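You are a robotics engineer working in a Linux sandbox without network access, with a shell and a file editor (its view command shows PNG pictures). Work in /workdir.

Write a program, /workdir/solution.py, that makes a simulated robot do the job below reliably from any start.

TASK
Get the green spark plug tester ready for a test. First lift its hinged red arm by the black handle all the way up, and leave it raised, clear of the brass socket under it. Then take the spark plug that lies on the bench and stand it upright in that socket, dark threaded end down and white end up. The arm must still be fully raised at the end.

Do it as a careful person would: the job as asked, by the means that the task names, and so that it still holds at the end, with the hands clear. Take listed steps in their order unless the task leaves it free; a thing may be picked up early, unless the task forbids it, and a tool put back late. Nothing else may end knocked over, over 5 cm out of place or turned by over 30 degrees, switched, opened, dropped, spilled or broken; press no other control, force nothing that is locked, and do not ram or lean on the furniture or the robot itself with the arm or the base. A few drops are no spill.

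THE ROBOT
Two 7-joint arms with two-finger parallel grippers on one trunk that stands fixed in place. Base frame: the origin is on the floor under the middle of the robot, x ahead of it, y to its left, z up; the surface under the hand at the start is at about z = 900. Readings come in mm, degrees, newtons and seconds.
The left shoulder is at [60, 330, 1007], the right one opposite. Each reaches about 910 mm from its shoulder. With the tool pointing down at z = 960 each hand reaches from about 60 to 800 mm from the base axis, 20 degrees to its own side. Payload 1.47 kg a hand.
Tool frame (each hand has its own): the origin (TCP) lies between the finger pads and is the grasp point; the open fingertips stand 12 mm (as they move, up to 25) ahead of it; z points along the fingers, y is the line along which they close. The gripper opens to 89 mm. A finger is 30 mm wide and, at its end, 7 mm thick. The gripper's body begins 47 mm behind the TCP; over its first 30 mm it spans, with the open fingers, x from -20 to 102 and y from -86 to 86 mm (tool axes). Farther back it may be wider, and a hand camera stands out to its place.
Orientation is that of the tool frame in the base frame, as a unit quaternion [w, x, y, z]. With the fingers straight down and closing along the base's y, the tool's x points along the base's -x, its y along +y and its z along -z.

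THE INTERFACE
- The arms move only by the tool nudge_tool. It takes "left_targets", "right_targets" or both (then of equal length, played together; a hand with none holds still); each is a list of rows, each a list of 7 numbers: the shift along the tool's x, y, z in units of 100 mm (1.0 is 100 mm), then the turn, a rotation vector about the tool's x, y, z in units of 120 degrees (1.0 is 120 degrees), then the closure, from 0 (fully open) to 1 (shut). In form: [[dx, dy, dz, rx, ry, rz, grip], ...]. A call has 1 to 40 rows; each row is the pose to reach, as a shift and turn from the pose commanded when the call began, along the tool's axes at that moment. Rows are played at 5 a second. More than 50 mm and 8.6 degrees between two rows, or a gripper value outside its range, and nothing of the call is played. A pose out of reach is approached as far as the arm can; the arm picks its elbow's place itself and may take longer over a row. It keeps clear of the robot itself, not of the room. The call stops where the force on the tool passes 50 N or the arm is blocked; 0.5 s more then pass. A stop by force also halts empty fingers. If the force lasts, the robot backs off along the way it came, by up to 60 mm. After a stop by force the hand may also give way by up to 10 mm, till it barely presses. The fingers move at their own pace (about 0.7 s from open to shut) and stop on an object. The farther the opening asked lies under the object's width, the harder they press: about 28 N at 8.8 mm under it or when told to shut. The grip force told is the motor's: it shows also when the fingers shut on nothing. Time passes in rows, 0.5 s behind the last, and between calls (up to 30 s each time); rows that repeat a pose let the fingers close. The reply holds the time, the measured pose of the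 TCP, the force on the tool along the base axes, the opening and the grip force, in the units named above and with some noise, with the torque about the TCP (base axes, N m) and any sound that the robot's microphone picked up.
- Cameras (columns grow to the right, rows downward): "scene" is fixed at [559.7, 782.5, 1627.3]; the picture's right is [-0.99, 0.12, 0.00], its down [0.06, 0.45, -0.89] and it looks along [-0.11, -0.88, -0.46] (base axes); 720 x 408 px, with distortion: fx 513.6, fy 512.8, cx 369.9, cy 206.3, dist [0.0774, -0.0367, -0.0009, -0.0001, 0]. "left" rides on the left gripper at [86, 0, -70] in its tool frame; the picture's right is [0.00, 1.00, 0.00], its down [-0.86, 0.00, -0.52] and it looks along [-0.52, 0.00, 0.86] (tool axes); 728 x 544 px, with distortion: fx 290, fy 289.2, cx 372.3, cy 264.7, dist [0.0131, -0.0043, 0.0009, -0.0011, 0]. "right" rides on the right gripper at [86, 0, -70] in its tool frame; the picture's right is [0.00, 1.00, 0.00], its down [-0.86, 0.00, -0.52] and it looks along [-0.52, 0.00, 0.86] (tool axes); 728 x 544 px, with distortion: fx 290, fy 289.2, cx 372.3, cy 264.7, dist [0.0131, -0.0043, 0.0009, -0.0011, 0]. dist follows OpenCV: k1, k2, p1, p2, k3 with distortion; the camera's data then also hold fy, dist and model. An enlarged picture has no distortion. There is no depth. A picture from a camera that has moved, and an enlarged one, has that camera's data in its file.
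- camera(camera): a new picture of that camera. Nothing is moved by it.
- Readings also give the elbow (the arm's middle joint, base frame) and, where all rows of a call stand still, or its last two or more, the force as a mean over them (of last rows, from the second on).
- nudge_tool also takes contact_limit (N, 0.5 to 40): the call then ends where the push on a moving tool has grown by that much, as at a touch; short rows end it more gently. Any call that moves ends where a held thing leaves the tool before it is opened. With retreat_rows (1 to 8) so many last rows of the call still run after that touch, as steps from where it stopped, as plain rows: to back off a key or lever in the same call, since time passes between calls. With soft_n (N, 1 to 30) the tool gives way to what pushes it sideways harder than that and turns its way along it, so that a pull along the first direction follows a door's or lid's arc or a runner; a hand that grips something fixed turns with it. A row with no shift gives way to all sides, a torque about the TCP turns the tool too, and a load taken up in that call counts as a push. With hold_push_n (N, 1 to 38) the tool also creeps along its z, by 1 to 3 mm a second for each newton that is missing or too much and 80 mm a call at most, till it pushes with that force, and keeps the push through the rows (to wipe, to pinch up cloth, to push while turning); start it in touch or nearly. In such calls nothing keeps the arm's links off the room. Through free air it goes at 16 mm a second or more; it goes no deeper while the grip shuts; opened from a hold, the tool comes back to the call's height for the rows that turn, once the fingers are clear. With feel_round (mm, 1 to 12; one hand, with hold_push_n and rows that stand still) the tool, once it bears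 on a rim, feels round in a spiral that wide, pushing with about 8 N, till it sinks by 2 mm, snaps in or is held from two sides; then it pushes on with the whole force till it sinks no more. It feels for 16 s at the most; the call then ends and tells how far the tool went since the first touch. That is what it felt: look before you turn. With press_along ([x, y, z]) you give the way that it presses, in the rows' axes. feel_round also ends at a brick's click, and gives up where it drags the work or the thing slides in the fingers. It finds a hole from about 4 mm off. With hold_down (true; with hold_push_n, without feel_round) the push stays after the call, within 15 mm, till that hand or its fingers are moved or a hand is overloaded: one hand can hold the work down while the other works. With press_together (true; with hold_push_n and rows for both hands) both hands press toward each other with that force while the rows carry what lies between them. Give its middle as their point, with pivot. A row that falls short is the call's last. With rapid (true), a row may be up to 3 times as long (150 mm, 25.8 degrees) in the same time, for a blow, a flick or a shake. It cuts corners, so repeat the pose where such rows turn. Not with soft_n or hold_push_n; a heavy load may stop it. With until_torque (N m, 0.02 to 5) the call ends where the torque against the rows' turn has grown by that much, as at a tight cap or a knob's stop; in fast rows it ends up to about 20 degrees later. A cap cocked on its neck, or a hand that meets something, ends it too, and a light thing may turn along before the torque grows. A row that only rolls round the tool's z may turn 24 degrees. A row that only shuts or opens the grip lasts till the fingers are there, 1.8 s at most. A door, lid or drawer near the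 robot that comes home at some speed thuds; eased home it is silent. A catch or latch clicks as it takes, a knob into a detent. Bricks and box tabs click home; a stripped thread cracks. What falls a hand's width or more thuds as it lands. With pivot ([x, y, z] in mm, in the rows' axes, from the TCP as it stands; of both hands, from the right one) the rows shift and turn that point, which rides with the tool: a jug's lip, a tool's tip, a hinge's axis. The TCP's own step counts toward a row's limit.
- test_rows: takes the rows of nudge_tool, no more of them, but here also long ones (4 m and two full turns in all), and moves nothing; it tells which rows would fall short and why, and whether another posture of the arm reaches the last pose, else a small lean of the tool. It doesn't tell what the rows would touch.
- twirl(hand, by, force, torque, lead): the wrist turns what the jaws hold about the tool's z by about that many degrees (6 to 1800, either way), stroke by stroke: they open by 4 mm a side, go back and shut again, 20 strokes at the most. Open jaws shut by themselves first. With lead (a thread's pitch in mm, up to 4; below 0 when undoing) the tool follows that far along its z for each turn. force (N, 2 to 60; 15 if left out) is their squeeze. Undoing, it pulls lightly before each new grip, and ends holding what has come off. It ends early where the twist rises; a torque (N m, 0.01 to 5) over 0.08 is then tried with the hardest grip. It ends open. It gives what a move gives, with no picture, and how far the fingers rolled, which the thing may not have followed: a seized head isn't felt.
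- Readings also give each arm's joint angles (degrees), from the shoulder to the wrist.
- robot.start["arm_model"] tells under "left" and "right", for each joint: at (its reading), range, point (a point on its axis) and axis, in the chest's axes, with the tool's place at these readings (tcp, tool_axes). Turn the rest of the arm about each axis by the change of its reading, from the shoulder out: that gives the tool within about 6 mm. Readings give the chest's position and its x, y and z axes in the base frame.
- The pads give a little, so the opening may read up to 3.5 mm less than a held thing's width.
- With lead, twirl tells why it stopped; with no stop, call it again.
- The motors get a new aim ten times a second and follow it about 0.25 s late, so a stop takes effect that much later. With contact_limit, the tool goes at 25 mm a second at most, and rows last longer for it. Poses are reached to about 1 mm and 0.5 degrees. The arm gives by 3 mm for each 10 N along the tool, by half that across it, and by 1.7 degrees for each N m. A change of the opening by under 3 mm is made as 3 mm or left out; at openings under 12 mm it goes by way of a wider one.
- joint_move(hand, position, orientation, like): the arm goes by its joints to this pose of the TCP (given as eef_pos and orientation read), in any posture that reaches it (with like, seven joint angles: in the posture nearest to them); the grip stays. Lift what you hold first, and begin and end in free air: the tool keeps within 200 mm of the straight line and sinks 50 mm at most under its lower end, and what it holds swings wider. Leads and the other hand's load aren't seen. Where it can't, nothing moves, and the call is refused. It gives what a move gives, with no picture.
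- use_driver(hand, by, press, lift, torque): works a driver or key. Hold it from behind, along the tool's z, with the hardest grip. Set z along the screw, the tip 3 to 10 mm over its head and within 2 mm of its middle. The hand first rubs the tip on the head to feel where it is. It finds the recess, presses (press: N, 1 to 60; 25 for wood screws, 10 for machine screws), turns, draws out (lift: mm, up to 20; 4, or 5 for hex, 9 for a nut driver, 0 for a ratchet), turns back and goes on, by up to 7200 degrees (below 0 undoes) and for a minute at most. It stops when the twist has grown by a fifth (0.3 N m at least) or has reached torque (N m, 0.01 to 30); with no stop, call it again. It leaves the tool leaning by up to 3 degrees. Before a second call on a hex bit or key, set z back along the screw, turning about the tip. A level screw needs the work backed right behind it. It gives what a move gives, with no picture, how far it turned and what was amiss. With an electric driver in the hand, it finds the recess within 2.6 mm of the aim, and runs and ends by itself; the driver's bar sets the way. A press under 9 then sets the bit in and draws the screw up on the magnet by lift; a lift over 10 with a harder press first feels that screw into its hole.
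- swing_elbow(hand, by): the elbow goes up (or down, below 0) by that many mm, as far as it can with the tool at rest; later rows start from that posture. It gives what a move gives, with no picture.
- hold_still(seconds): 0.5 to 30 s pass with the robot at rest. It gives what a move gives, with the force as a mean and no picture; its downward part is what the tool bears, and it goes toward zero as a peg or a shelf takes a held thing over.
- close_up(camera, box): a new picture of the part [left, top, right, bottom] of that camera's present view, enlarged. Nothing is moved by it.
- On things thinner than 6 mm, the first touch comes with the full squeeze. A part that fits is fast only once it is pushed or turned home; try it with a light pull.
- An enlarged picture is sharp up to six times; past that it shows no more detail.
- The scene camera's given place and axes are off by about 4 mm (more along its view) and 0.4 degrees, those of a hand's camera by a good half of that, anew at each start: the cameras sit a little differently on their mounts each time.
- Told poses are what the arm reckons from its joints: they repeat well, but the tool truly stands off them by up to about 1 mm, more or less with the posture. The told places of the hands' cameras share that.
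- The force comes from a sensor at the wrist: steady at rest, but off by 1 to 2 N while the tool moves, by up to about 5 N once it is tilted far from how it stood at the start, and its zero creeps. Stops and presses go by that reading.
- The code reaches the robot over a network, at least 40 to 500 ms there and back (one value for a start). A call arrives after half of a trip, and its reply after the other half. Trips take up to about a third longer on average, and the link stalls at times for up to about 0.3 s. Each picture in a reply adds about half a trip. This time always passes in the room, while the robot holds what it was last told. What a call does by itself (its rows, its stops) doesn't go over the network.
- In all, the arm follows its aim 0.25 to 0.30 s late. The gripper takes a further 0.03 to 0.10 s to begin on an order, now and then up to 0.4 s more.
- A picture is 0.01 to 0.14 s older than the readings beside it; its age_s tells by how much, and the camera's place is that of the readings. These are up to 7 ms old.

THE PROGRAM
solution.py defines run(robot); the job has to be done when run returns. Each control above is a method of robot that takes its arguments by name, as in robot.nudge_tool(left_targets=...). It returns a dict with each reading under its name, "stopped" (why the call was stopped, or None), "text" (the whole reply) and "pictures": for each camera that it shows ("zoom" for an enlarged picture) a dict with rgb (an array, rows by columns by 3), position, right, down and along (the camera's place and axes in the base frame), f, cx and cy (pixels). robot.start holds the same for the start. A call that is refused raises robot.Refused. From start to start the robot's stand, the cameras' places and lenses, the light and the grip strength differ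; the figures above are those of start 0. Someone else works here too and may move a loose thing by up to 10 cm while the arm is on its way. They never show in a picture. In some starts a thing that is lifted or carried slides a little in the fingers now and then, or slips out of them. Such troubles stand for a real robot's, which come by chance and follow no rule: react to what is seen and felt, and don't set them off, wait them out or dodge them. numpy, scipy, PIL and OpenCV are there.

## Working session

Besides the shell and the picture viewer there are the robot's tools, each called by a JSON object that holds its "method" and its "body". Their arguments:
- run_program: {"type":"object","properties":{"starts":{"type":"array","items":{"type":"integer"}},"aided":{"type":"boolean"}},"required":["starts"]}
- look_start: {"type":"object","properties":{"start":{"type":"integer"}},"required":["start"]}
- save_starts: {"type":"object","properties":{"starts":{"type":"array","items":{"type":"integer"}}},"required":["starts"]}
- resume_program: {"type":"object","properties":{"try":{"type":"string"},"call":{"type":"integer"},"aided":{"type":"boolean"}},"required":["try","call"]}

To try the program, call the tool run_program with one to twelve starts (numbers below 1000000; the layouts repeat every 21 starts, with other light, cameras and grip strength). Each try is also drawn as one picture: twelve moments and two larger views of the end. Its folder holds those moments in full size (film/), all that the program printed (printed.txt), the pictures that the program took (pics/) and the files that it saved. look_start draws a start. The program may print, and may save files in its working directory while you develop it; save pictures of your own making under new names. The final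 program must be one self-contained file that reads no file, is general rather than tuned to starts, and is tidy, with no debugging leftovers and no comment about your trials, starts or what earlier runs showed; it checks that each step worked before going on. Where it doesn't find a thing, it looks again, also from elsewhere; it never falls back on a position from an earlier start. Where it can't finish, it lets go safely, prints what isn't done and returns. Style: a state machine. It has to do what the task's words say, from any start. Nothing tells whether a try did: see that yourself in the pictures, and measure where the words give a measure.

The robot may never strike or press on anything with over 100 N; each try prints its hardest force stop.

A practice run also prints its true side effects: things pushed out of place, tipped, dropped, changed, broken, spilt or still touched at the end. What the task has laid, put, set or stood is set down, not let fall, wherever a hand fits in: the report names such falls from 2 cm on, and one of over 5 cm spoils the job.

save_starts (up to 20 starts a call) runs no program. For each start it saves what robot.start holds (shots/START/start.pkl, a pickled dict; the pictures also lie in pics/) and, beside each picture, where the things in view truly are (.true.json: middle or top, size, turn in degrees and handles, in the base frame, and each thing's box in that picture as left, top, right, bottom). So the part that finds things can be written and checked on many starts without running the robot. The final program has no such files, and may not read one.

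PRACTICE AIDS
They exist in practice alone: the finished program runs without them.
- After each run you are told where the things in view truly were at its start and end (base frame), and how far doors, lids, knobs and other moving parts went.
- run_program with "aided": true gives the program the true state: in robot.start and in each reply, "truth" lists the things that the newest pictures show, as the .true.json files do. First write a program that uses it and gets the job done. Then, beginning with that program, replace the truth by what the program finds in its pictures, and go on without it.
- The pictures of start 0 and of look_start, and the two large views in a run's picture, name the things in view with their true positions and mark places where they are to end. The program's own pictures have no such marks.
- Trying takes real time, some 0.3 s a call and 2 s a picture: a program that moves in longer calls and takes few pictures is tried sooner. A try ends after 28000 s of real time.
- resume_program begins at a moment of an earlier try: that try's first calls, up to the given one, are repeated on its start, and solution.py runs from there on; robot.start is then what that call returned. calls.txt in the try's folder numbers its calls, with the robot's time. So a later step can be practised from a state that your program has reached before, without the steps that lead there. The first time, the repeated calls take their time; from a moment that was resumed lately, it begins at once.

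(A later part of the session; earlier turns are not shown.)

{"method": "run_program", "body": {"starts": [101,102,103,104,105,106,107,108,109,110,111,112]}}

```text
start 101: the program ran to its end; ended at 146 s after 70 calls; force stops 0; side effects: none; picture: runs/020_start101/film.png
truly, at the start (base frame, mm): plug lead arm middle [792.0, -50.0, 1108.0], turned to -0.0 degrees (shut 0.0, open 95.0); spark plug middle [400.0, -10.0, 909.0], turned 0.0 degrees; plug tester socket top [770.0, -50.0, 1020.0], turned -90.0 degrees
truly, at the end (base frame, mm): plug lead arm middle [865.0, -50.0, 1177.0], turned to 95.0 degrees (shut 0.0, open 95.0); spark plug middle [770.0, -50.0, 1060.0], turned -45.0 degrees; plug tester socket top [770.0, -50.0, 1020.0], turned -90.0 degrees; spark test button middle [697.0, -120.0, 945.0], slid to -0.0 (shut 0.0, open 5.0); tail bulb middle [600.0, -250.0, 925.0], turned 0.0 degrees; plug blast button middle [697.0, 20.0, 945.0], slid to -0.0 (shut 0.0, open 5.0); bulb tester dial middle [706.0, -360.0, 955.0], turned to 0.0 degrees (shut 0.0, open 120.0); bolt middle [566.0, -291.0, 906.0], turned -16.0 degrees; amber bulb middle [600.0, -360.0, 925.0], turned 0.0 degrees; bulb test button middle [707.0, -460.0, 945.0], slid to -0.0 (shut 0.0, open 5.0); bolt middle [587.0, -429.0, 906.0], turned -40.0 degrees; spanner middle [1023.0, -200.0, 1207.0], turned 180.0 degrees; steel parts tray middle [600.0, 270.0, 910.0], turned -90.0 degrees; spanner middle [1023.0, -343.0, 1207.0], turned 180.0 degrees; tank sealer tin middle [873.0, 266.0, 1500.0], turned -83.0 degrees; carburettor middle [583.0, 531.0, 941.0], turned -91.0 degrees
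truly, parts that move: plug lead arm turns from 0 (shut) to 95 (open) degrees: -0 at the start, -0 to 95 on the way, 95 at the end; plug blast button slides from 0 (shut) to 5 (open) mm: -0 at the start, -0 to -0 on the way, -0 at the end; spark test button slides from 0 (shut) to 5 (open) mm: -0 at the start, -0 to -0 on the way, -0 at the end; bulb tester dial turns from 0 (shut) to 120 (open) degrees: 0 at the start, 0 to 0 on the way, 0 at the end; bulb test button slides from 0 (shut) to 5 (open) mm: -0 at the start, -0 to -0 on the way, -0 at the end
CARRY_PLUG: slipped 
Done: the arm is fully raised and the spark plug stands in the socket.

start 102: the program ran to its end; ended at 105 s after 54 calls; force stops 0; side effects: none; picture: runs/020_start102/film.png
truly, at the start (base frame, mm): plug lead arm middle [792.0, -50.0, 1108.0], turned to -0.0 degrees (shut 0.0, open 95.0); spark plug middle [400.0, -10.0, 909.0], turned 0.0 degrees; plug tester socket top [770.0, -50.0, 1020.0], turned -90.0 degrees; ball bearing middle [369.0, 507.0, 907.0], turned 147.0 degrees; gearwheel middle [459.0, 506.0, 914.0], turned 107.0 degrees; steel parts tray middle [600.0, 270.0, 910.0], turned -90.0 degrees; carburettor middle [583.0, 531.0, 941.0], turned -91.0 degrees
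truly, at the end (base frame, mm): plug lead arm middle [865.0, -50.0, 1177.0], turned to 95.0 degrees (shut 0.0, open 95.0); spark plug middle [770.0, -48.0, 1060.0], turned 20.0 degrees; plug tester socket top [770.0, -50.0, 1020.0], turned -90.0 degrees; spark test button middle [697.0, -120.0, 945.0], slid to -0.0 (shut 0.0, open 5.0); tail bulb middle [600.0, -250.0, 925.0], turned 0.0 degrees; bulb tester dial middle [706.0, -360.0, 955.0], turned to 0.0 degrees (shut 0.0, open 120.0); plug blast button middle [697.0, 20.0, 945.0], slid to -0.0 (shut 0.0, open 5.0); bolt middle [566.0, -291.0, 906.0], turned -16.0 degrees; spanner middle [1023.0, -200.0, 1207.0], turned 180.0 degrees; steel parts tray middle [600.0, 270.0, 910.0], turned -90.0 degrees; spanner middle [1023.0, -343.0, 1207.0], turned 180.0 degrees; tank sealer tin middle [873.0, 266.0, 1500.0], turned -83.0 degrees; gummed carburettor middle [590.0, -550.0, 941.0], turned 90.0 degrees; carburettor middle [583.0, 531.0, 941.0], turned -91.0 degrees; gearwheel middle [459.0, 506.0, 914.0], turned 107.0 degrees
truly, parts that move: plug lead arm turns from 0 (shut) to 95 (open) degrees: -0 at the start, -0 to 95 on the way, 95 at the end; plug blast button slides from 0 (shut) to 5 (open) mm: -0 at the start, -0 to -0 on the way, -0 at the end; spark test button slides from 0 (shut) to 5 (open) mm: -0 at the start, -0 to -0 on the way, -0 at the end; bulb tester dial turns from 0 (shut) to 120 (open) degrees: 0 at the start, 0 to 0 on the way, 0 at the end; bulb test button slides from 0 (shut) to 5 (open) mm: -0 at the start, -0 to -0 on the way, -0 at the end
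Done: the arm is fully raised and the spark plug stands in the socket.

start 103: the program ran to its end; ended at 107 s after 54 calls; force stops 0; side effects: none; picture: runs/020_start103/film.png
truly, at the start (base frame, mm): plug lead arm middle [792.0, -50.0, 1108.0], turned to -0.0 degrees (shut 0.0, open 95.0); spark plug middle [400.0, -10.0, 909.0], turned 0.0 degrees; plug tester socket top [770.0, -50.0, 1020.0], turned -90.0 degrees; ball bearing middle [369.0, 507.0, 907.0], turned 147.0 degrees; gearwheel middle [459.0, 506.0, 914.0], turned 107.0 degrees; steel parts tray middle [600.0, 270.0, 910.0], turned -90.0 degrees; carburettor middle [583.0, 531.0, 941.0], turned -91.0 degrees
truly, at the end (base frame, mm): plug lead arm middle [865.0, -50.0, 1177.0], turned to 94.9 degrees (shut 0.0, open 95.0); spark plug middle [769.0, -49.0, 1060.0], turned 16.0 degrees; plug tester socket top [770.0, -50.0, 1020.0], turned -90.0 degrees; spark test button middle [697.0, -120.0, 945.0], slid to -0.0 (shut 0.0, open 5.0); tail bulb middle [600.0, -250.0, 925.0], turned 0.0 degrees; plug blast button middle [697.0, 20.0, 945.0], slid to -0.0 (shut 0.0, open 5.0); bulb tester dial middle [706.0, -360.0, 955.0], turned to 0.0 degrees (shut 0.0, open 120.0); bolt middle [566.0, -291.0, 906.0], turned -16.0 degrees; spanner middle [1023.0, -200.0, 1207.0], turned 180.0 degrees; steel parts tray middle [600.0, 270.0, 910.0], turned -90.0 degrees; spanner middle [1023.0, -343.0, 1207.0], turned 180.0 degrees; tank sealer tin middle [873.0, 266.0, 1500.0], turned -83.0 degrees; carburettor middle [583.0, 531.0, 941.0], turned -91.0 degrees; gearwheel middle [459.0, 506.0, 914.0], turned 107.0 degrees
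truly, parts that move: plug lead arm turns from 0 (shut) to 95 (open) degrees: -0 at the start, -0 to 94.9 on the way, 94.9 at the end; plug blast button slides from 0 (shut) to 5 (open) mm: -0 at the start, -0 to -0 on the way, -0 at the end; spark test button slides from 0 (shut) to 5 (open) mm: -0 at the start, -0 to -0 on the way, -0 at the end; bulb tester dial turns from 0 (shut) to 120 (open) degrees: 0 at the start, 0 to 0 on the way, 0 at the end
Done: the arm is fully raised and the spark plug stands in the socket.

start 104: the program ran to its end; ended at 114 s after 55 calls; force stops 0; side effects: none; picture: runs/020_start104/film.png
truly, at the start (base frame, mm): plug lead arm middle [792.0, -50.0, 1108.0], turned to -0.0 degrees (shut 0.0, open 95.0); spark plug middle [400.0, -10.0, 909.0], turned 0.0 degrees; plug tester socket top [770.0, -50.0, 1020.0], turned -90.0 degrees; ball bearing middle [369.0, 507.0, 907.0], turned 147.0 degrees; gearwheel middle [459.0, 506.0, 914.0], turned 107.0 degrees; steel parts tray middle [600.0, 270.0, 910.0], turned -90.0 degrees; carburettor middle [583.0, 531.0, 941.0], turned -91.0 degrees
truly, at the end (base frame, mm): plug lead arm middle [865.0, -50.0, 1177.0], turned to 95.0 degrees (shut 0.0, open 95.0); spark plug middle [770.0, -51.0, 1060.0], turned 15.0 degrees; plug tester socket top [770.0, -50.0, 1020.0], turned -90.0 degrees; spark test button middle [697.0, -120.0, 945.0], slid to -0.0 (shut 0.0, open 5.0); tail bulb middle [600.0, -250.0, 925.0], turned 0.0 degrees; plug blast button middle [697.0, 20.0, 945.0], slid to -0.0 (shut 0.0, open 5.0); bulb tester dial middle [706.0, -360.0, 955.0], turned to 0.0 degrees (shut 0.0, open 120.0); bolt middle [566.0, -291.0, 906.0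], turned -16.0 degrees; amber bulb middle [600.0, -360.0, 925.0], turned 0.0 degrees; bulb test button middle [707.0, -460.0, 945.0], slid to -0.0 (shut 0.0, open 5.0); bolt middle [587.0, -429.0, 906.0], turned -40.0 degrees; spanner middle [1023.0, -200.0, 1207.0], turned 180.0 degrees; steel parts tray middle [600.0, 270.0, 910.0], turned -90.0 degrees; spanner middle [1023.0, -343.0, 1207.0], turned 180.0 degrees; tank sealer tin middle [873.0, 266.0, 1500.0], turned -83.0 degrees; carburettor middle [583.0, 531.0, 941.0], turned -91.0 degrees
truly, parts that move: plug lead arm turns from 0 (shut) to 95 (open) degrees: -0 at the start, -0 to 95 on the way, 95 at the end; plug blast button slides from 0 (shut) to 5 (open) mm: -0 at the start, -0 to -0 on the way, -0 at the end; spark test button slides from 0 (shut) to 5 (open) mm: -0 at the start, -0 to -0 on the way, -0 at the end; bulb tester dial turns from 0 (shut) to 120 (open) degrees: 0 at the start, 0 to 0 on the way, 0 at the end; bulb test button slides from 0 (shut) to 5 (open) mm: -0 at the start, -0 to -0 on the way, -0 at the end
Done: the arm is fully raised and the spark plug stands in the socket.

start 105: the program ran to its end; ended at 367 s after 171 calls; force stops 0; side effects: plug tester blast was pressed out of turn; picture: runs/020_start105/film.png
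truly, at the start (base frame, mm): plug lead arm middle [742.0, 0.0, 1108.0], turned to -0.0 degrees (shut 0.0, open 95.0); spark plug middle [350.0, 40.0, 909.0], turned 0.0 degrees; plug tester socket top [720.0, 0.0, 1020.0], turned -90.0 degrees
truly, at the end (base frame, mm): plug lead arm middle [815.0, 0.0, 1177.0], turned to 94.9 degrees (shut 0.0, open 95.0); spark plug middle [719.0, 0.0, 1060.0], turned 70.0 degrees; plug tester socket top [720.0, 0.0, 1020.0], turned -90.0 degrees; spark test button middle [647.0, -70.0, 945.0], slid to -0.0 (shut 0.0, open 5.0); tail bulb middle [550.0, -200.0, 925.0], turned 0.0 degrees; bulb tester dial middle [656.0, -310.0, 955.0], turned to 0.0 degrees (shut 0.0, open 120.0); plug blast button middle [647.0, 70.0, 945.0], slid to -0.0 (shut 0.0, open 5.0); bolt middle [516.0, -241.0, 906.0], turned -16.0 degrees; amber bulb middle [550.0, -310.0, 925.0], turned 0.0 degrees; bulb test button middle [657.0, -410.0, 945.0], slid to -0.0 (shut 0.0, open 5.0); bolt middle [537.0, -379.0, 906.0], turned -40.0 degrees; spanner middle [973.0, -150.0, 1207.0], turned 180.0 degrees; steel parts tray middle [550.0, 320.0, 910.0], turned -90.0 degrees; spanner middle [973.0, -293.0, 1207.0], turned 180.0 degrees; tank sealer tin middle [823.0, 316.0, 1500.0], turned -83.0 degrees; gummed carburettor middle [540.0, -500.0, 941.0], turned 90.0 degrees
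truly, parts that move: plug lead arm turns from 0 (shut) to 95 (open) degrees: -0 at the start, -0 to 95 on the way, 94.9 at the end; plug blast button slides from 0 (shut) to 5 (open) mm: -0 at the start, -0 to 5 on the way, -0 at the end; spark test button slides from 0 (shut) to 5 (open) mm: -0 at the start, -0 to -0 on the way, -0 at the end; bulb tester dial turns from 0 (shut) to 120 (open) degrees: 0 at the start, 0 to 0 on the way, 0 at the end; bulb test button slides from 0 (shut) to 5 (open) mm: -0 at the start, -0 to -0 on the way, -0 at the end
CARRY_PLUG: slipped 
CARRY_PLUG: slipped 
CARRY_PLUG: slipped 
FETCH_PLUG: slipped 
Done: the arm is fully raised and the spark plug stands in the socket.

start 106: the program ran to its end; ended at 120 s after 54 calls; force stops 0; side effects: none; picture: runs/020_start106/film.png
truly, at the start (base frame, mm): plug lead arm middle [792.0, 0.0, 1108.0], turned to -0.0 degrees (shut 0.0, open 95.0); spark plug middle [400.0, 40.0, 909.0], turned 0.0 degrees; plug tester socket top [770.0, 0.0, 1020.0], turned -90.0 degrees
truly, at the end (base frame, mm): plug lead arm middle [865.0, 0.0, 1177.0], turned to 94.9 degrees (shut 0.0, open 95.0); spark plug middle [771.0, 0.0, 1060.0], turned 21.0 degrees; plug tester socket top [770.0, 0.0, 1020.0], turned -90.0 degrees; spark test button middle [697.0, -70.0, 945.0], slid to -0.0 (shut 0.0, open 5.0); tail bulb middle [600.0, -200.0, 925.0], turned 0.0 degrees; bulb tester dial middle [706.0, -310.0, 955.0], turned to 0.0 degrees (shut 0.0, open 120.0); plug blast button middle [697.0, 70.0, 945.0], slid to -0.0 (shut 0.0, open 5.0); bolt middle [566.0, -241.0, 906.0], turned -16.0 degrees; amber bulb middle [600.0, -310.0, 925.0], turned 0.0 degrees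; bulb test button middle [707.0, -410.0, 945.0], slid to -0.0 (shut 0.0, open 5.0); bolt middle [587.0, -379.0, 906.0], turned -40.0 degrees; spanner middle [1023.0, -150.0, 1207.0], turned 180.0 degrees; steel parts tray middle [600.0, 320.0, 910.0], turned -90.0 degrees; spanner middle [1023.0, -293.0, 1207.0], turned 180.0 degrees; tank sealer tin middle [873.0, 316.0, 1500.0], turned -83.0 degrees; gummed carburettor middle [590.0, -500.0, 941.0], turned 90.0 degrees
truly, parts that move: plug lead arm turns from 0 (shut) to 95 (open) degrees: -0 at the start, -0 to 95 on the way, 94.9 at the end; plug blast button slides from 0 (shut) to 5 (open) mm: -0 at the start, -0 to -0 on the way, -0 at the end; spark test button slides from 0 (shut) to 5 (open) mm: -0 at the start, -0 to -0 on the way, -0 at the end; bulb tester dial turns from 0 (shut) to 120 (open) degrees: 0 at the start, 0 to 0 on the way, 0 at the end; bulb test button slides from 0 (shut) to 5 (open) mm: -0 at the start, -0 to -0 on the way, -0 at the end
Done: the arm is fully raised and the spark plug stands in the socket.

start 107: the program ran to its end; ended at 115 s after 54 calls; force stops 0; side effects: none; picture: runs/020_start107/film.png
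truly, at the start (base frame, mm): plug lead arm middle [792.0, -50.0, 1108.0], turned to -0.0 degrees (shut 0.0, open 95.0); spark plug middle [400.0, -10.0, 909.0], turned 0.0 degrees; plug tester socket top [770.0, -50.0, 1020.0], turned -90.0 degrees
truly, at the end (base frame, mm): plug lead arm middle [865.0, -50.0, 1177.0], turned to 94.9 degrees (shut 0.0, open 95.0); spark plug middle [771.0, -51.0, 1060.0], turned 15.0 degrees; plug tester socket top [770.0, -50.0, 1020.0], turned -90.0 degrees; spark test button middle [697.0, -120.0, 945.0], slid to -0.0 (shut 0.0, open 5.0); tail bulb middle [600.0, -250.0, 925.0], turned 0.0 degrees; plug blast button middle [697.0, 20.0, 945.0], slid to -0.0 (shut 0.0, open 5.0); bulb tester dial middle [706.0, -360.0, 955.0], turned to 0.0 degrees (shut 0.0, open 120.0); bolt middle [566.0, -291.0, 906.0], turned -16.0 degrees; amber bulb middle [600.0, -360.0, 925.0], turned 0.0 degrees; bulb test button middle [707.0, -460.0, 945.0], slid to -0.0 (shut 0.0, open 5.0); bolt middle [587.0, -429.0, 906.0], turned -40.0 degrees; spanner middle [1023.0, -200.0, 1207.0], turned 180.0 degrees; steel parts tray middle [600.0, 270.0, 910.0], turned -90.0 degrees; spanner middle [1023.0, -343.0, 1207.0], turned 180.0 degrees; tank sealer tin middle [873.0, 266.0, 1500.0], turned -83.0 degrees; carburettor middle [583.0, 531.0, 941.0], turned -91.0 degrees
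truly, parts that move: plug lead arm turns from 0 (shut) to 95 (open) degrees: -0 at the start, -0 to 95 on the way, 94.9 at the end; plug blast button slides from 0 (shut) to 5 (open) mm: -0 at the start, -0 to -0 on the way, -0 at the end; spark test button slides from 0 (shut) to 5 (open) mm: -0 at the start, -0 to -0 on the way, -0 at the end; bulb tester dial turns from 0 (shut) to 120 (open) degrees: 0 at the start, 0 to 0 on the way, 0 at the end; bulb test button slides from 0 (shut) to 5 (open) mm: -0 at the start, -0 to -0 on the way, -0 at the end
Done: the arm is fully raised and the spark plug stands in the socket.

start 108: the program ran to its end; ended at 128 s after 70 calls; force stops 0; side effects: none; picture: runs/020_start108/film.png
truly, at the start (base frame, mm): plug lead arm middle [742.0, 0.0, 1108.0], turned to -0.0 degrees (shut 0.0, open 95.0); spark plug middle [350.0, 40.0, 909.0], turned 0.0 degrees; plug tester socket top [720.0, 0.0, 1020.0], turned -90.0 degrees
truly, at the end (base frame, mm): plug lead arm middle [815.0, 0.0, 1177.0], turned to 95.0 degrees (shut 0.0, open 95.0); spark plug middle [720.0, 1.0, 1060.0], turned -160.0 degrees; plug tester socket top [720.0, 0.0, 1020.0], turned -90.0 degrees; spark test button middle [647.0, -70.0, 945.0], slid to -0.0 (shut 0.0, open 5.0); tail bulb middle [550.0, -200.0, 925.0], turned 0.0 degrees; plug blast button middle [647.0, 70.0, 945.0], slid to -0.0 (shut 0.0, open 5.0); bulb tester dial middle [656.0, -310.0, 955.0], turned to 0.0 degrees (shut 0.0, open 120.0); bolt middle [516.0, -241.0, 906.0], turned -16.0 degrees; amber bulb middle [550.0, -310.0, 925.0], turned 0.0 degrees; bulb test button middle [657.0, -410.0, 945.0], slid to -0.0 (shut 0.0, open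 5.0); bolt middle [537.0, -379.0, 906.0], turned -40.0 degrees; spanner middle [973.0, -150.0, 1207.0], turned 180.0 degrees; steel parts tray middle [550.0, 320.0, 910.0], turned -90.0 degrees; spanner middle [973.0, -293.0, 1207.0], turned 180.0 degrees; carburettor middle [533.0, 581.0, 941.0], turned -91.0 degrees; gummed carburettor middle [540.0, -500.0, 941.0], turned 90.0 degrees
truly, parts that move: plug lead arm turns from 0 (shut) to 95 (open) degrees: -0 at the start, -0 to 95 on the way, 95 at the end; plug blast button slides from 0 (shut) to 5 (open) mm: -0 at the start, -0 to -0 on the way, -0 at the end; spark test button slides from 0 (shut) to 5 (open) mm: -0 at the start, -0 to -0 on the way, -0 at the end; bulb tester dial turns from 0 (shut) to 120 (open) degrees: 0 at the start, 0 to 0 on the way, 0 at the end; bulb test button slides from 0 (shut) to 5 (open) mm: -0 at the start, -0 to -0 on the way, -0 at the end
CARRY_PLUG: slipped 
Done: the arm is fully raised and the spark plug stands in the socket.

start 109: the program ran to its end; ended at 126 s after 60 calls; force stops 0; side effects: none; picture: runs/020_start109/film.png
truly, at the start (base frame, mm): plug lead arm middle [792.0, 0.0, 1108.0], turned to -0.0 degrees (shut 0.0, open 95.0); spark plug middle [400.0, 40.0, 909.0], turned 0.0 degrees; plug tester socket top [770.0, 0.0, 1020.0], turned -90.0 degrees
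truly, at the end (base frame, mm): plug lead arm middle [865.0, 0.0, 1177.0], turned to 95.0 degrees (shut 0.0, open 95.0); spark plug middle [770.0, 0.0, 1060.0], turned 11.0 degrees; plug tester socket top [770.0, 0.0, 1020.0], turned -90.0 degrees; spark test button middle [697.0, -70.0, 945.0], slid to -0.0 (shut 0.0, open 5.0); tail bulb middle [600.0, -200.0, 925.0], turned 0.0 degrees; plug blast button middle [697.0, 70.0, 945.0], slid to -0.0 (shut 0.0, open 5.0); bulb tester dial middle [706.0, -310.0, 955.0], turned to 0.0 degrees (shut 0.0, open 120.0); bolt middle [566.0, -241.0, 906.0], turned -16.0 degrees; amber bulb middle [600.0, -310.0, 925.0], turned 0.0 degrees; bulb test button middle [707.0, -410.0, 945.0], slid to -0.0 (shut 0.0, open 5.0); bolt middle [587.0, -379.0, 906.0], turned -40.0 degrees; spanner middle [1023.0, -150.0, 1207.0], turned 180.0 degrees; steel parts tray middle [600.0, 320.0, 910.0], turned -90.0 degrees; spanner middle [1023.0, -293.0, 1207.0], turned 180.0 degrees; tank sealer tin middle [873.0, 316.0, 1500.0], turned -83.0 degrees; carburettor middle [583.0, 581.0, 941.0], turned -91.0 degrees
truly, parts that move: plug lead arm turns from 0 (shut) to 95 (open) degrees: -0 at the start, -0 to 95 on the way, 95 at the end; plug blast button slides from 0 (shut) to 5 (open) mm: -0 at the start, -0 to -0 on the way, -0 at the end; spark test button slides from 0 (shut) to 5 (open) mm: -0 at the start, -0 to -0 on the way, -0 at the end; bulb tester dial turns from 0 (shut) to 120 (open) degrees: 0 at the start, 0 to 0 on the way, 0 at the end; bulb test button slides from 0 (shut) to 5 (open) mm: -0 at the start, -0 to -0 on the way, -0 at the end
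Done: the arm is fully raised and the spark plug stands in the socket.

start 110: the program ran to its end; ended at 119 s after 55 calls; force stops 0; side effects: none; picture: runs/020_start110/film.png
truly, at the start (base frame, mm): plug lead arm middle [792.0, -50.0, 1108.0], turned to -0.0 degrees (shut 0.0, open 95.0); spark plug middle [400.0, -10.0, 909.0], turned 0.0 degrees; plug tester socket top [770.0, -50.0, 1020.0], turned -90.0 degrees; ball bearing middle [369.0, 507.0, 907.0], turned 147.0 degrees; gearwheel middle [459.0, 506.0, 914.0], turned 107.0 degrees; steel parts tray middle [600.0, 270.0, 910.0], turned -90.0 degrees; carburettor middle [583.0, 531.0, 941.0], turned -91.0 degrees
truly, at the end (base frame, mm): plug lead arm middle [865.0, -50.0, 1177.0], turned to 94.9 degrees (shut 0.0, open 95.0); spark plug middle [770.0, -51.0, 1060.0], turned 10.0 degrees; plug tester socket top [770.0, -50.0, 1020.0], turned -90.0 degrees; spark test button middle [697.0, -120.0, 945.0], slid to -0.0 (shut 0.0, open 5.0); tail bulb middle [600.0, -250.0, 925.0], turned 0.0 degrees; plug blast button middle [697.0, 20.0, 945.0], slid to -0.0 (shut 0.0, open 5.0); bulb tester dial middle [706.0, -360.0, 955.0], turned to 0.0 degrees (shut 0.0, open 120.0); bolt middle [566.0, -291.0, 906.0], turned -16.0 degrees; amber bulb middle [600.0, -360.0, 925.0], turned 0.0 degrees; spanner middle [1023.0, -200.0, 1207.0], turned 180.0 degrees; steel parts tray middle [600.0, 270.0, 910.0], turned -90.0 degrees; spanner middle [1023.0, -343.0, 1207.0], turned 180.0 degrees; tank sealer tin middle [873.0, 266.0, 1500.0], turned -83.0 degrees; carburettor middle [583.0, 531.0, 941.0], turned -91.0 degrees; gearwheel middle [459.0, 506.0, 914.0], turned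 107.0 degrees
truly, parts that move: plug lead arm turns from 0 (shut) to 95 (open) degrees: -0 at the start, -0 to 95 on the way, 94.9 at the end; plug blast button slides from 0 (shut) to 5 (open) mm: -0 at the start, -0 to -0 on the way, -0 at the end; spark test button slides from 0 (shut) to 5 (open) mm: -0 at the start, -0 to -0 on the way, -0 at the end; bulb tester dial turns from 0 (shut) to 120 (open) degrees: 0 at the start, 0 to 0 on the way, 0 at the end
Done: the arm is fully raised and the spark plug stands in the socket.

start 111: the program ran to its end; ended at 116 s after 57 calls; force stops 0; side effects: none; picture: runs/020_start111/film.png
truly, at the start (base frame, mm): plug lead arm middle [742.0, 0.0, 1108.0], turned to -0.0 degrees (shut 0.0, open 95.0); spark plug middle [350.0, 40.0, 909.0], turned 0.0 degrees; plug tester socket top [720.0, 0.0, 1020.0], turned -90.0 degrees
truly, at the end (base frame, mm): plug lead arm middle [815.0, 0.0, 1177.0], turned to 94.9 degrees (shut 0.0, open 95.0); spark plug middle [720.0, 0.0, 1060.0], turned 20.0 degrees; plug tester socket top [720.0, 0.0, 1020.0], turned -90.0 degrees; spark test button middle [647.0, -70.0, 945.0], slid to -0.0 (shut 0.0, open 5.0); tail bulb middle [550.0, -200.0, 925.0], turned 0.0 degrees; bulb tester dial middle [656.0, -310.0, 955.0], turned to 0.0 degrees (shut 0.0, open 120.0); plug blast button middle [647.0, 70.0, 945.0], slid to -0.0 (shut 0.0, open 5.0); bolt middle [516.0, -241.0, 906.0], turned -16.0 degrees; amber bulb middle [550.0, -310.0, 925.0], turned 0.0 degrees; bulb test button middle [657.0, -410.0, 945.0], slid to -0.0 (shut 0.0, open 5.0); bolt middle [537.0, -379.0, 906.0], turned -40.0 degrees; spanner middle [973.0, -150.0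, 1207.0], turned 180.0 degrees; steel parts tray middle [550.0, 320.0, 910.0], turned -90.0 degrees; spanner middle [973.0, -293.0, 1207.0], turned 180.0 degrees; tank sealer tin middle [823.0, 316.0, 1500.0], turned -83.0 degrees; gummed carburettor middle [540.0, -500.0, 941.0], turned 90.0 degrees
truly, parts that move: plug lead arm turns from 0 (shut) to 95 (open) degrees: -0 at the start, -0 to 95 on the way, 94.9 at the end; plug blast button slides from 0 (shut) to 5 (open) mm: -0 at the start, -0 to -0 on the way, -0 at the end; spark test button slides from 0 (shut) to 5 (open) mm: -0 at the start, -0 to -0 on the way, -0 at the end; bulb tester dial turns from 0 (shut) to 120 (open) degrees: 0 at the start, 0 to 0 on the way, 0 at the end; bulb test button slides from 0 (shut) to 5 (open) mm: -0 at the start, -0 to -0 on the way, -0 at the end
Done: the arm is fully raised and the spark plug stands in the socket.

start 112: the program ran to its end; ended at 102 s after 54 calls; force stops 0; side effects: none; picture: runs/020_start112/film.png
truly, at the start (base frame, mm): plug lead arm middle [792.0, 0.0, 1108.0], turned to -0.0 degrees (shut 0.0, open 95.0); spark plug middle [400.0, 40.0, 909.0], turned 0.0 degrees; plug tester socket top [770.0, 0.0, 1020.0], turned -90.0 degrees
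truly, at the end (base frame, mm): plug lead arm middle [865.0, 0.0, 1177.0], turned to 95.0 degrees (shut 0.0, open 95.0); spark plug middle [770.0, 0.0, 1060.0], turned 20.0 degrees; plug tester socket top [770.0, 0.0, 1020.0], turned -90.0 degrees; spark test button middle [697.0, -70.0, 945.0], slid to -0.0 (shut 0.0, open 5.0); tail bulb middle [600.0, -200.0, 925.0], turned 0.0 degrees; plug blast button middle [697.0, 70.0, 945.0], slid to -0.0 (shut 0.0, open 5.0); bulb tester dial middle [706.0, -310.0, 955.0], turned to 0.0 degrees (shut 0.0, open 120.0); bolt middle [566.0, -241.0, 906.0], turned -16.0 degrees; amber bulb middle [600.0, -310.0, 925.0], turned 0.0 degrees; bulb test button middle [707.0, -410.0, 945.0], slid to -0.0 (shut 0.0, open 5.0); bolt middle [587.0, -379.0, 906.0], turned -40.0 degrees; spanner middle [1023.0, -150.0, 1207.0], turned 180.0 degrees; steel parts tray middle [600.0, 320.0, 910.0], turned -90.0 degrees; spanner middle [1023.0, -293.0, 1207.0], turned 180.0 degrees; tank sealer tin middle [873.0, 316.0, 1500.0], turned -83.0 degrees; gummed carburettor middle [590.0, -500.0, 941.0], turned 90.0 degrees
truly, parts that move: plug lead arm turns from 0 (shut) to 95 (open) degrees: -0 at the start, -0 to 95 on the way, 95 at the end; plug blast button slides from 0 (shut) to 5 (open) mm: -0 at the start, -0 to -0 on the way, -0 at the end; spark test button slides from 0 (shut) to 5 (open) mm: -0 at the start, -0 to -0 on the way, -0 at the end; bulb tester dial turns from 0 (shut) to 120 (open) degrees: 0 at the start, 0 to 0 on the way, 0 at the end; bulb test button slides from 0 (shut) to 5 (open) mm: -0 at the start, -0 to -0 on the way, -0 at the end
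Done: the arm is fully raised and the spark plug stands in the socket.
```

```bash
cd /workdir && cat runs/020_start105/calls.txt | cut -c1-220 | head -150; cat runs/020_start105/printed.txt; ls runs/020_start105 runs/020_start105/film
```

```text
1 3.6 s joint_move
2 9.7 s joint_move
3 9.9 s close_up
4 12.1 s nudge_tool
5 12.4 s close_up
6 14.2 s nudge_tool
7 16.8 s nudge_tool
8 19.8 s nudge_tool
9 21.7 s nudge_tool
10 23.4 s nudge_tool
11 25.4 s nudge_tool
12 27.4 s nudge_tool
13 29.4 s nudge_tool
14 31.4 s nudge_tool
15 33.5 s nudge_tool
16 35.5 s nudge_tool
17 37.5 s nudge_tool
18 39.5 s nudge_tool
19 44.0 s nudge_tool
20 45.6 s nudge_tool
21 47.8 s nudge_tool
22 51.5 s nudge_tool
23 51.8 s close_up
24 58.7 s joint_move
25 59.0 s camera
26 60.1 s close_up
27 63.5 s joint_move
28 63.7 s camera
29 65.0 s close_up
30 67.3 s nudge_tool
31 68.8 s nudge_tool
32 73.8 s nudge_tool
33 76.0 s nudge_tool
34 77.0 s nudge_tool
35 77.2 s camera
36 79.3 s nudge_tool
37 81.0 s nudge_tool
38 83.3 s nudge_tool
39 86.3 s joint_move
40 88.1 s nudge_tool
41 88.4 s camera
42 90.7 s close_up
43 94.1 s joint_move
44 94.4 s camera
45 95.7 s close_up
46 98.0 s nudge_tool
47 99.4 s nudge_tool
48 104.5 s nudge_tool
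49 106.6 s nudge_tool
50 107.7 s nudge_tool
51 108.0 s camera
52 110.1 s nudge_tool
53 111.9 s nudge_tool
54 114.2 s nudge_tool
55 117.2 s joint_move
56 119.0 s nudge_tool
57 119.3 s camera
58 121.5 s close_up
59 125.1 s joint_move
60 125.3 s camera
61 126.5 s close_up
62 128.8 s nudge_tool
63 130.4 s nudge_tool
64 135.4 s nudge_tool
65 137.6 s nudge_tool
66 138.6 s nudge_tool
67 138.8 s camera
68 140.9 s nudge_tool
69 142.8 s nudge_tool
70 146.8 s joint_move
71 150.1 s nudge_tool
72 152.1 s nudge_tool
73 154.4 s nudge_tool
74 156.1 s joint_move
75 159.5 s joint_move
76 161.3 s nudge_tool
77 161.6 s camera
78 163.5 s close_up
79 169.4 s joint_move
80 170.6 s nudge_tool
81 170.9 s camera
82 172.6 s close_up
83 174.7 s nudge_tool
84 176.1 s nudge_tool
85 180.3 s nudge_tool
86 183.1 s nudge_tool
87 184.2 s nudge_tool
88 186.6 s nudge_tool
89 189.3 s nudge_tool
90 191.0 s nudge_tool
91 194.0 s nudge_tool
92 199.1 s joint_move
93 199.4 s camera
94 201.2 s close_up
95 206.9 s joint_move
96 208.1 s nudge_tool
97 208.4 s camera
98 209.9 s close_up
99 211.8 s nudge_tool
100 213.2 s nudge_tool
101 217.5 s nudge_tool
102 220.5 s nudge_tool
103 221.5 s nudge_tool
104 223.2 s nudge_tool
105 225.0 s nudge_tool
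106 226.4 s nudge_tool
107 229.5 s nudge_tool
108 234.7 s joint_move
109 235.0 s camera
110 236.6 s close_up
111 242.3 s joint_move
112 243.6 s nudge_tool
113 243.8 s camera
114 245.3 s close_up
115 247.2 s nudge_tool
116 248.7 s nudge_tool
117 252.9 s nudge_tool
118 255.9 s nudge_tool
119 257.0 s nudge_tool
120 258.6 s nudge_tool
121 260.4 s nudge_tool
122 262.5 s nudge_tool
123 265.6 s nudge_tool
124 270.8 s joint_move
125 271.1 s camera
126 273.0 s close_up
127 278.8 s joint_move
128 280.0 s nudge_tool
129 280.2 s camera
130 281.8 s close_up
131 283.9 s nudge_tool
132 285.3 s nudge_tool
133 289.6 s nudge_tool
134 292.3 s nudge_tool
135 293.3 s nudge_tool
136 295.7 s nudge_tool
137 298.5 s nudge_tool
138 301.8 s nudge_tool
139 304.1 s nudge_tool
140 309.3 s joint_move
141 311.2 s nudge_tool
142 311.4 s camera
143 313.7 s close_up
144 316.9 s joint_move
145 317.2 s camera
146 318.3 s close_up
147 320.5 s nudge_tool
148 322.0 s nudge_tool
149 327.0 s nudge_tool
150 329.2 s nudge_tool
CARRY_PLUG: slipped 
CARRY_PLUG: slipped 
CARRY_PLUG: slipped 
FETCH_PLUG: slipped 
Done: the arm is fully raised and the spark plug stands in the socket.
runs/020_start105:
calls.txt
film
film.png
pics
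printed.txt
solution.py

runs/020_start105/film:
00_0s.png
01_23s.png
02_51s.png
03_69s.png
04_94s.png
05_114s.png
06_147s.png
07_180s.png
08_223s.png
09_262s.png
10_329s.png
11_367s.png
```

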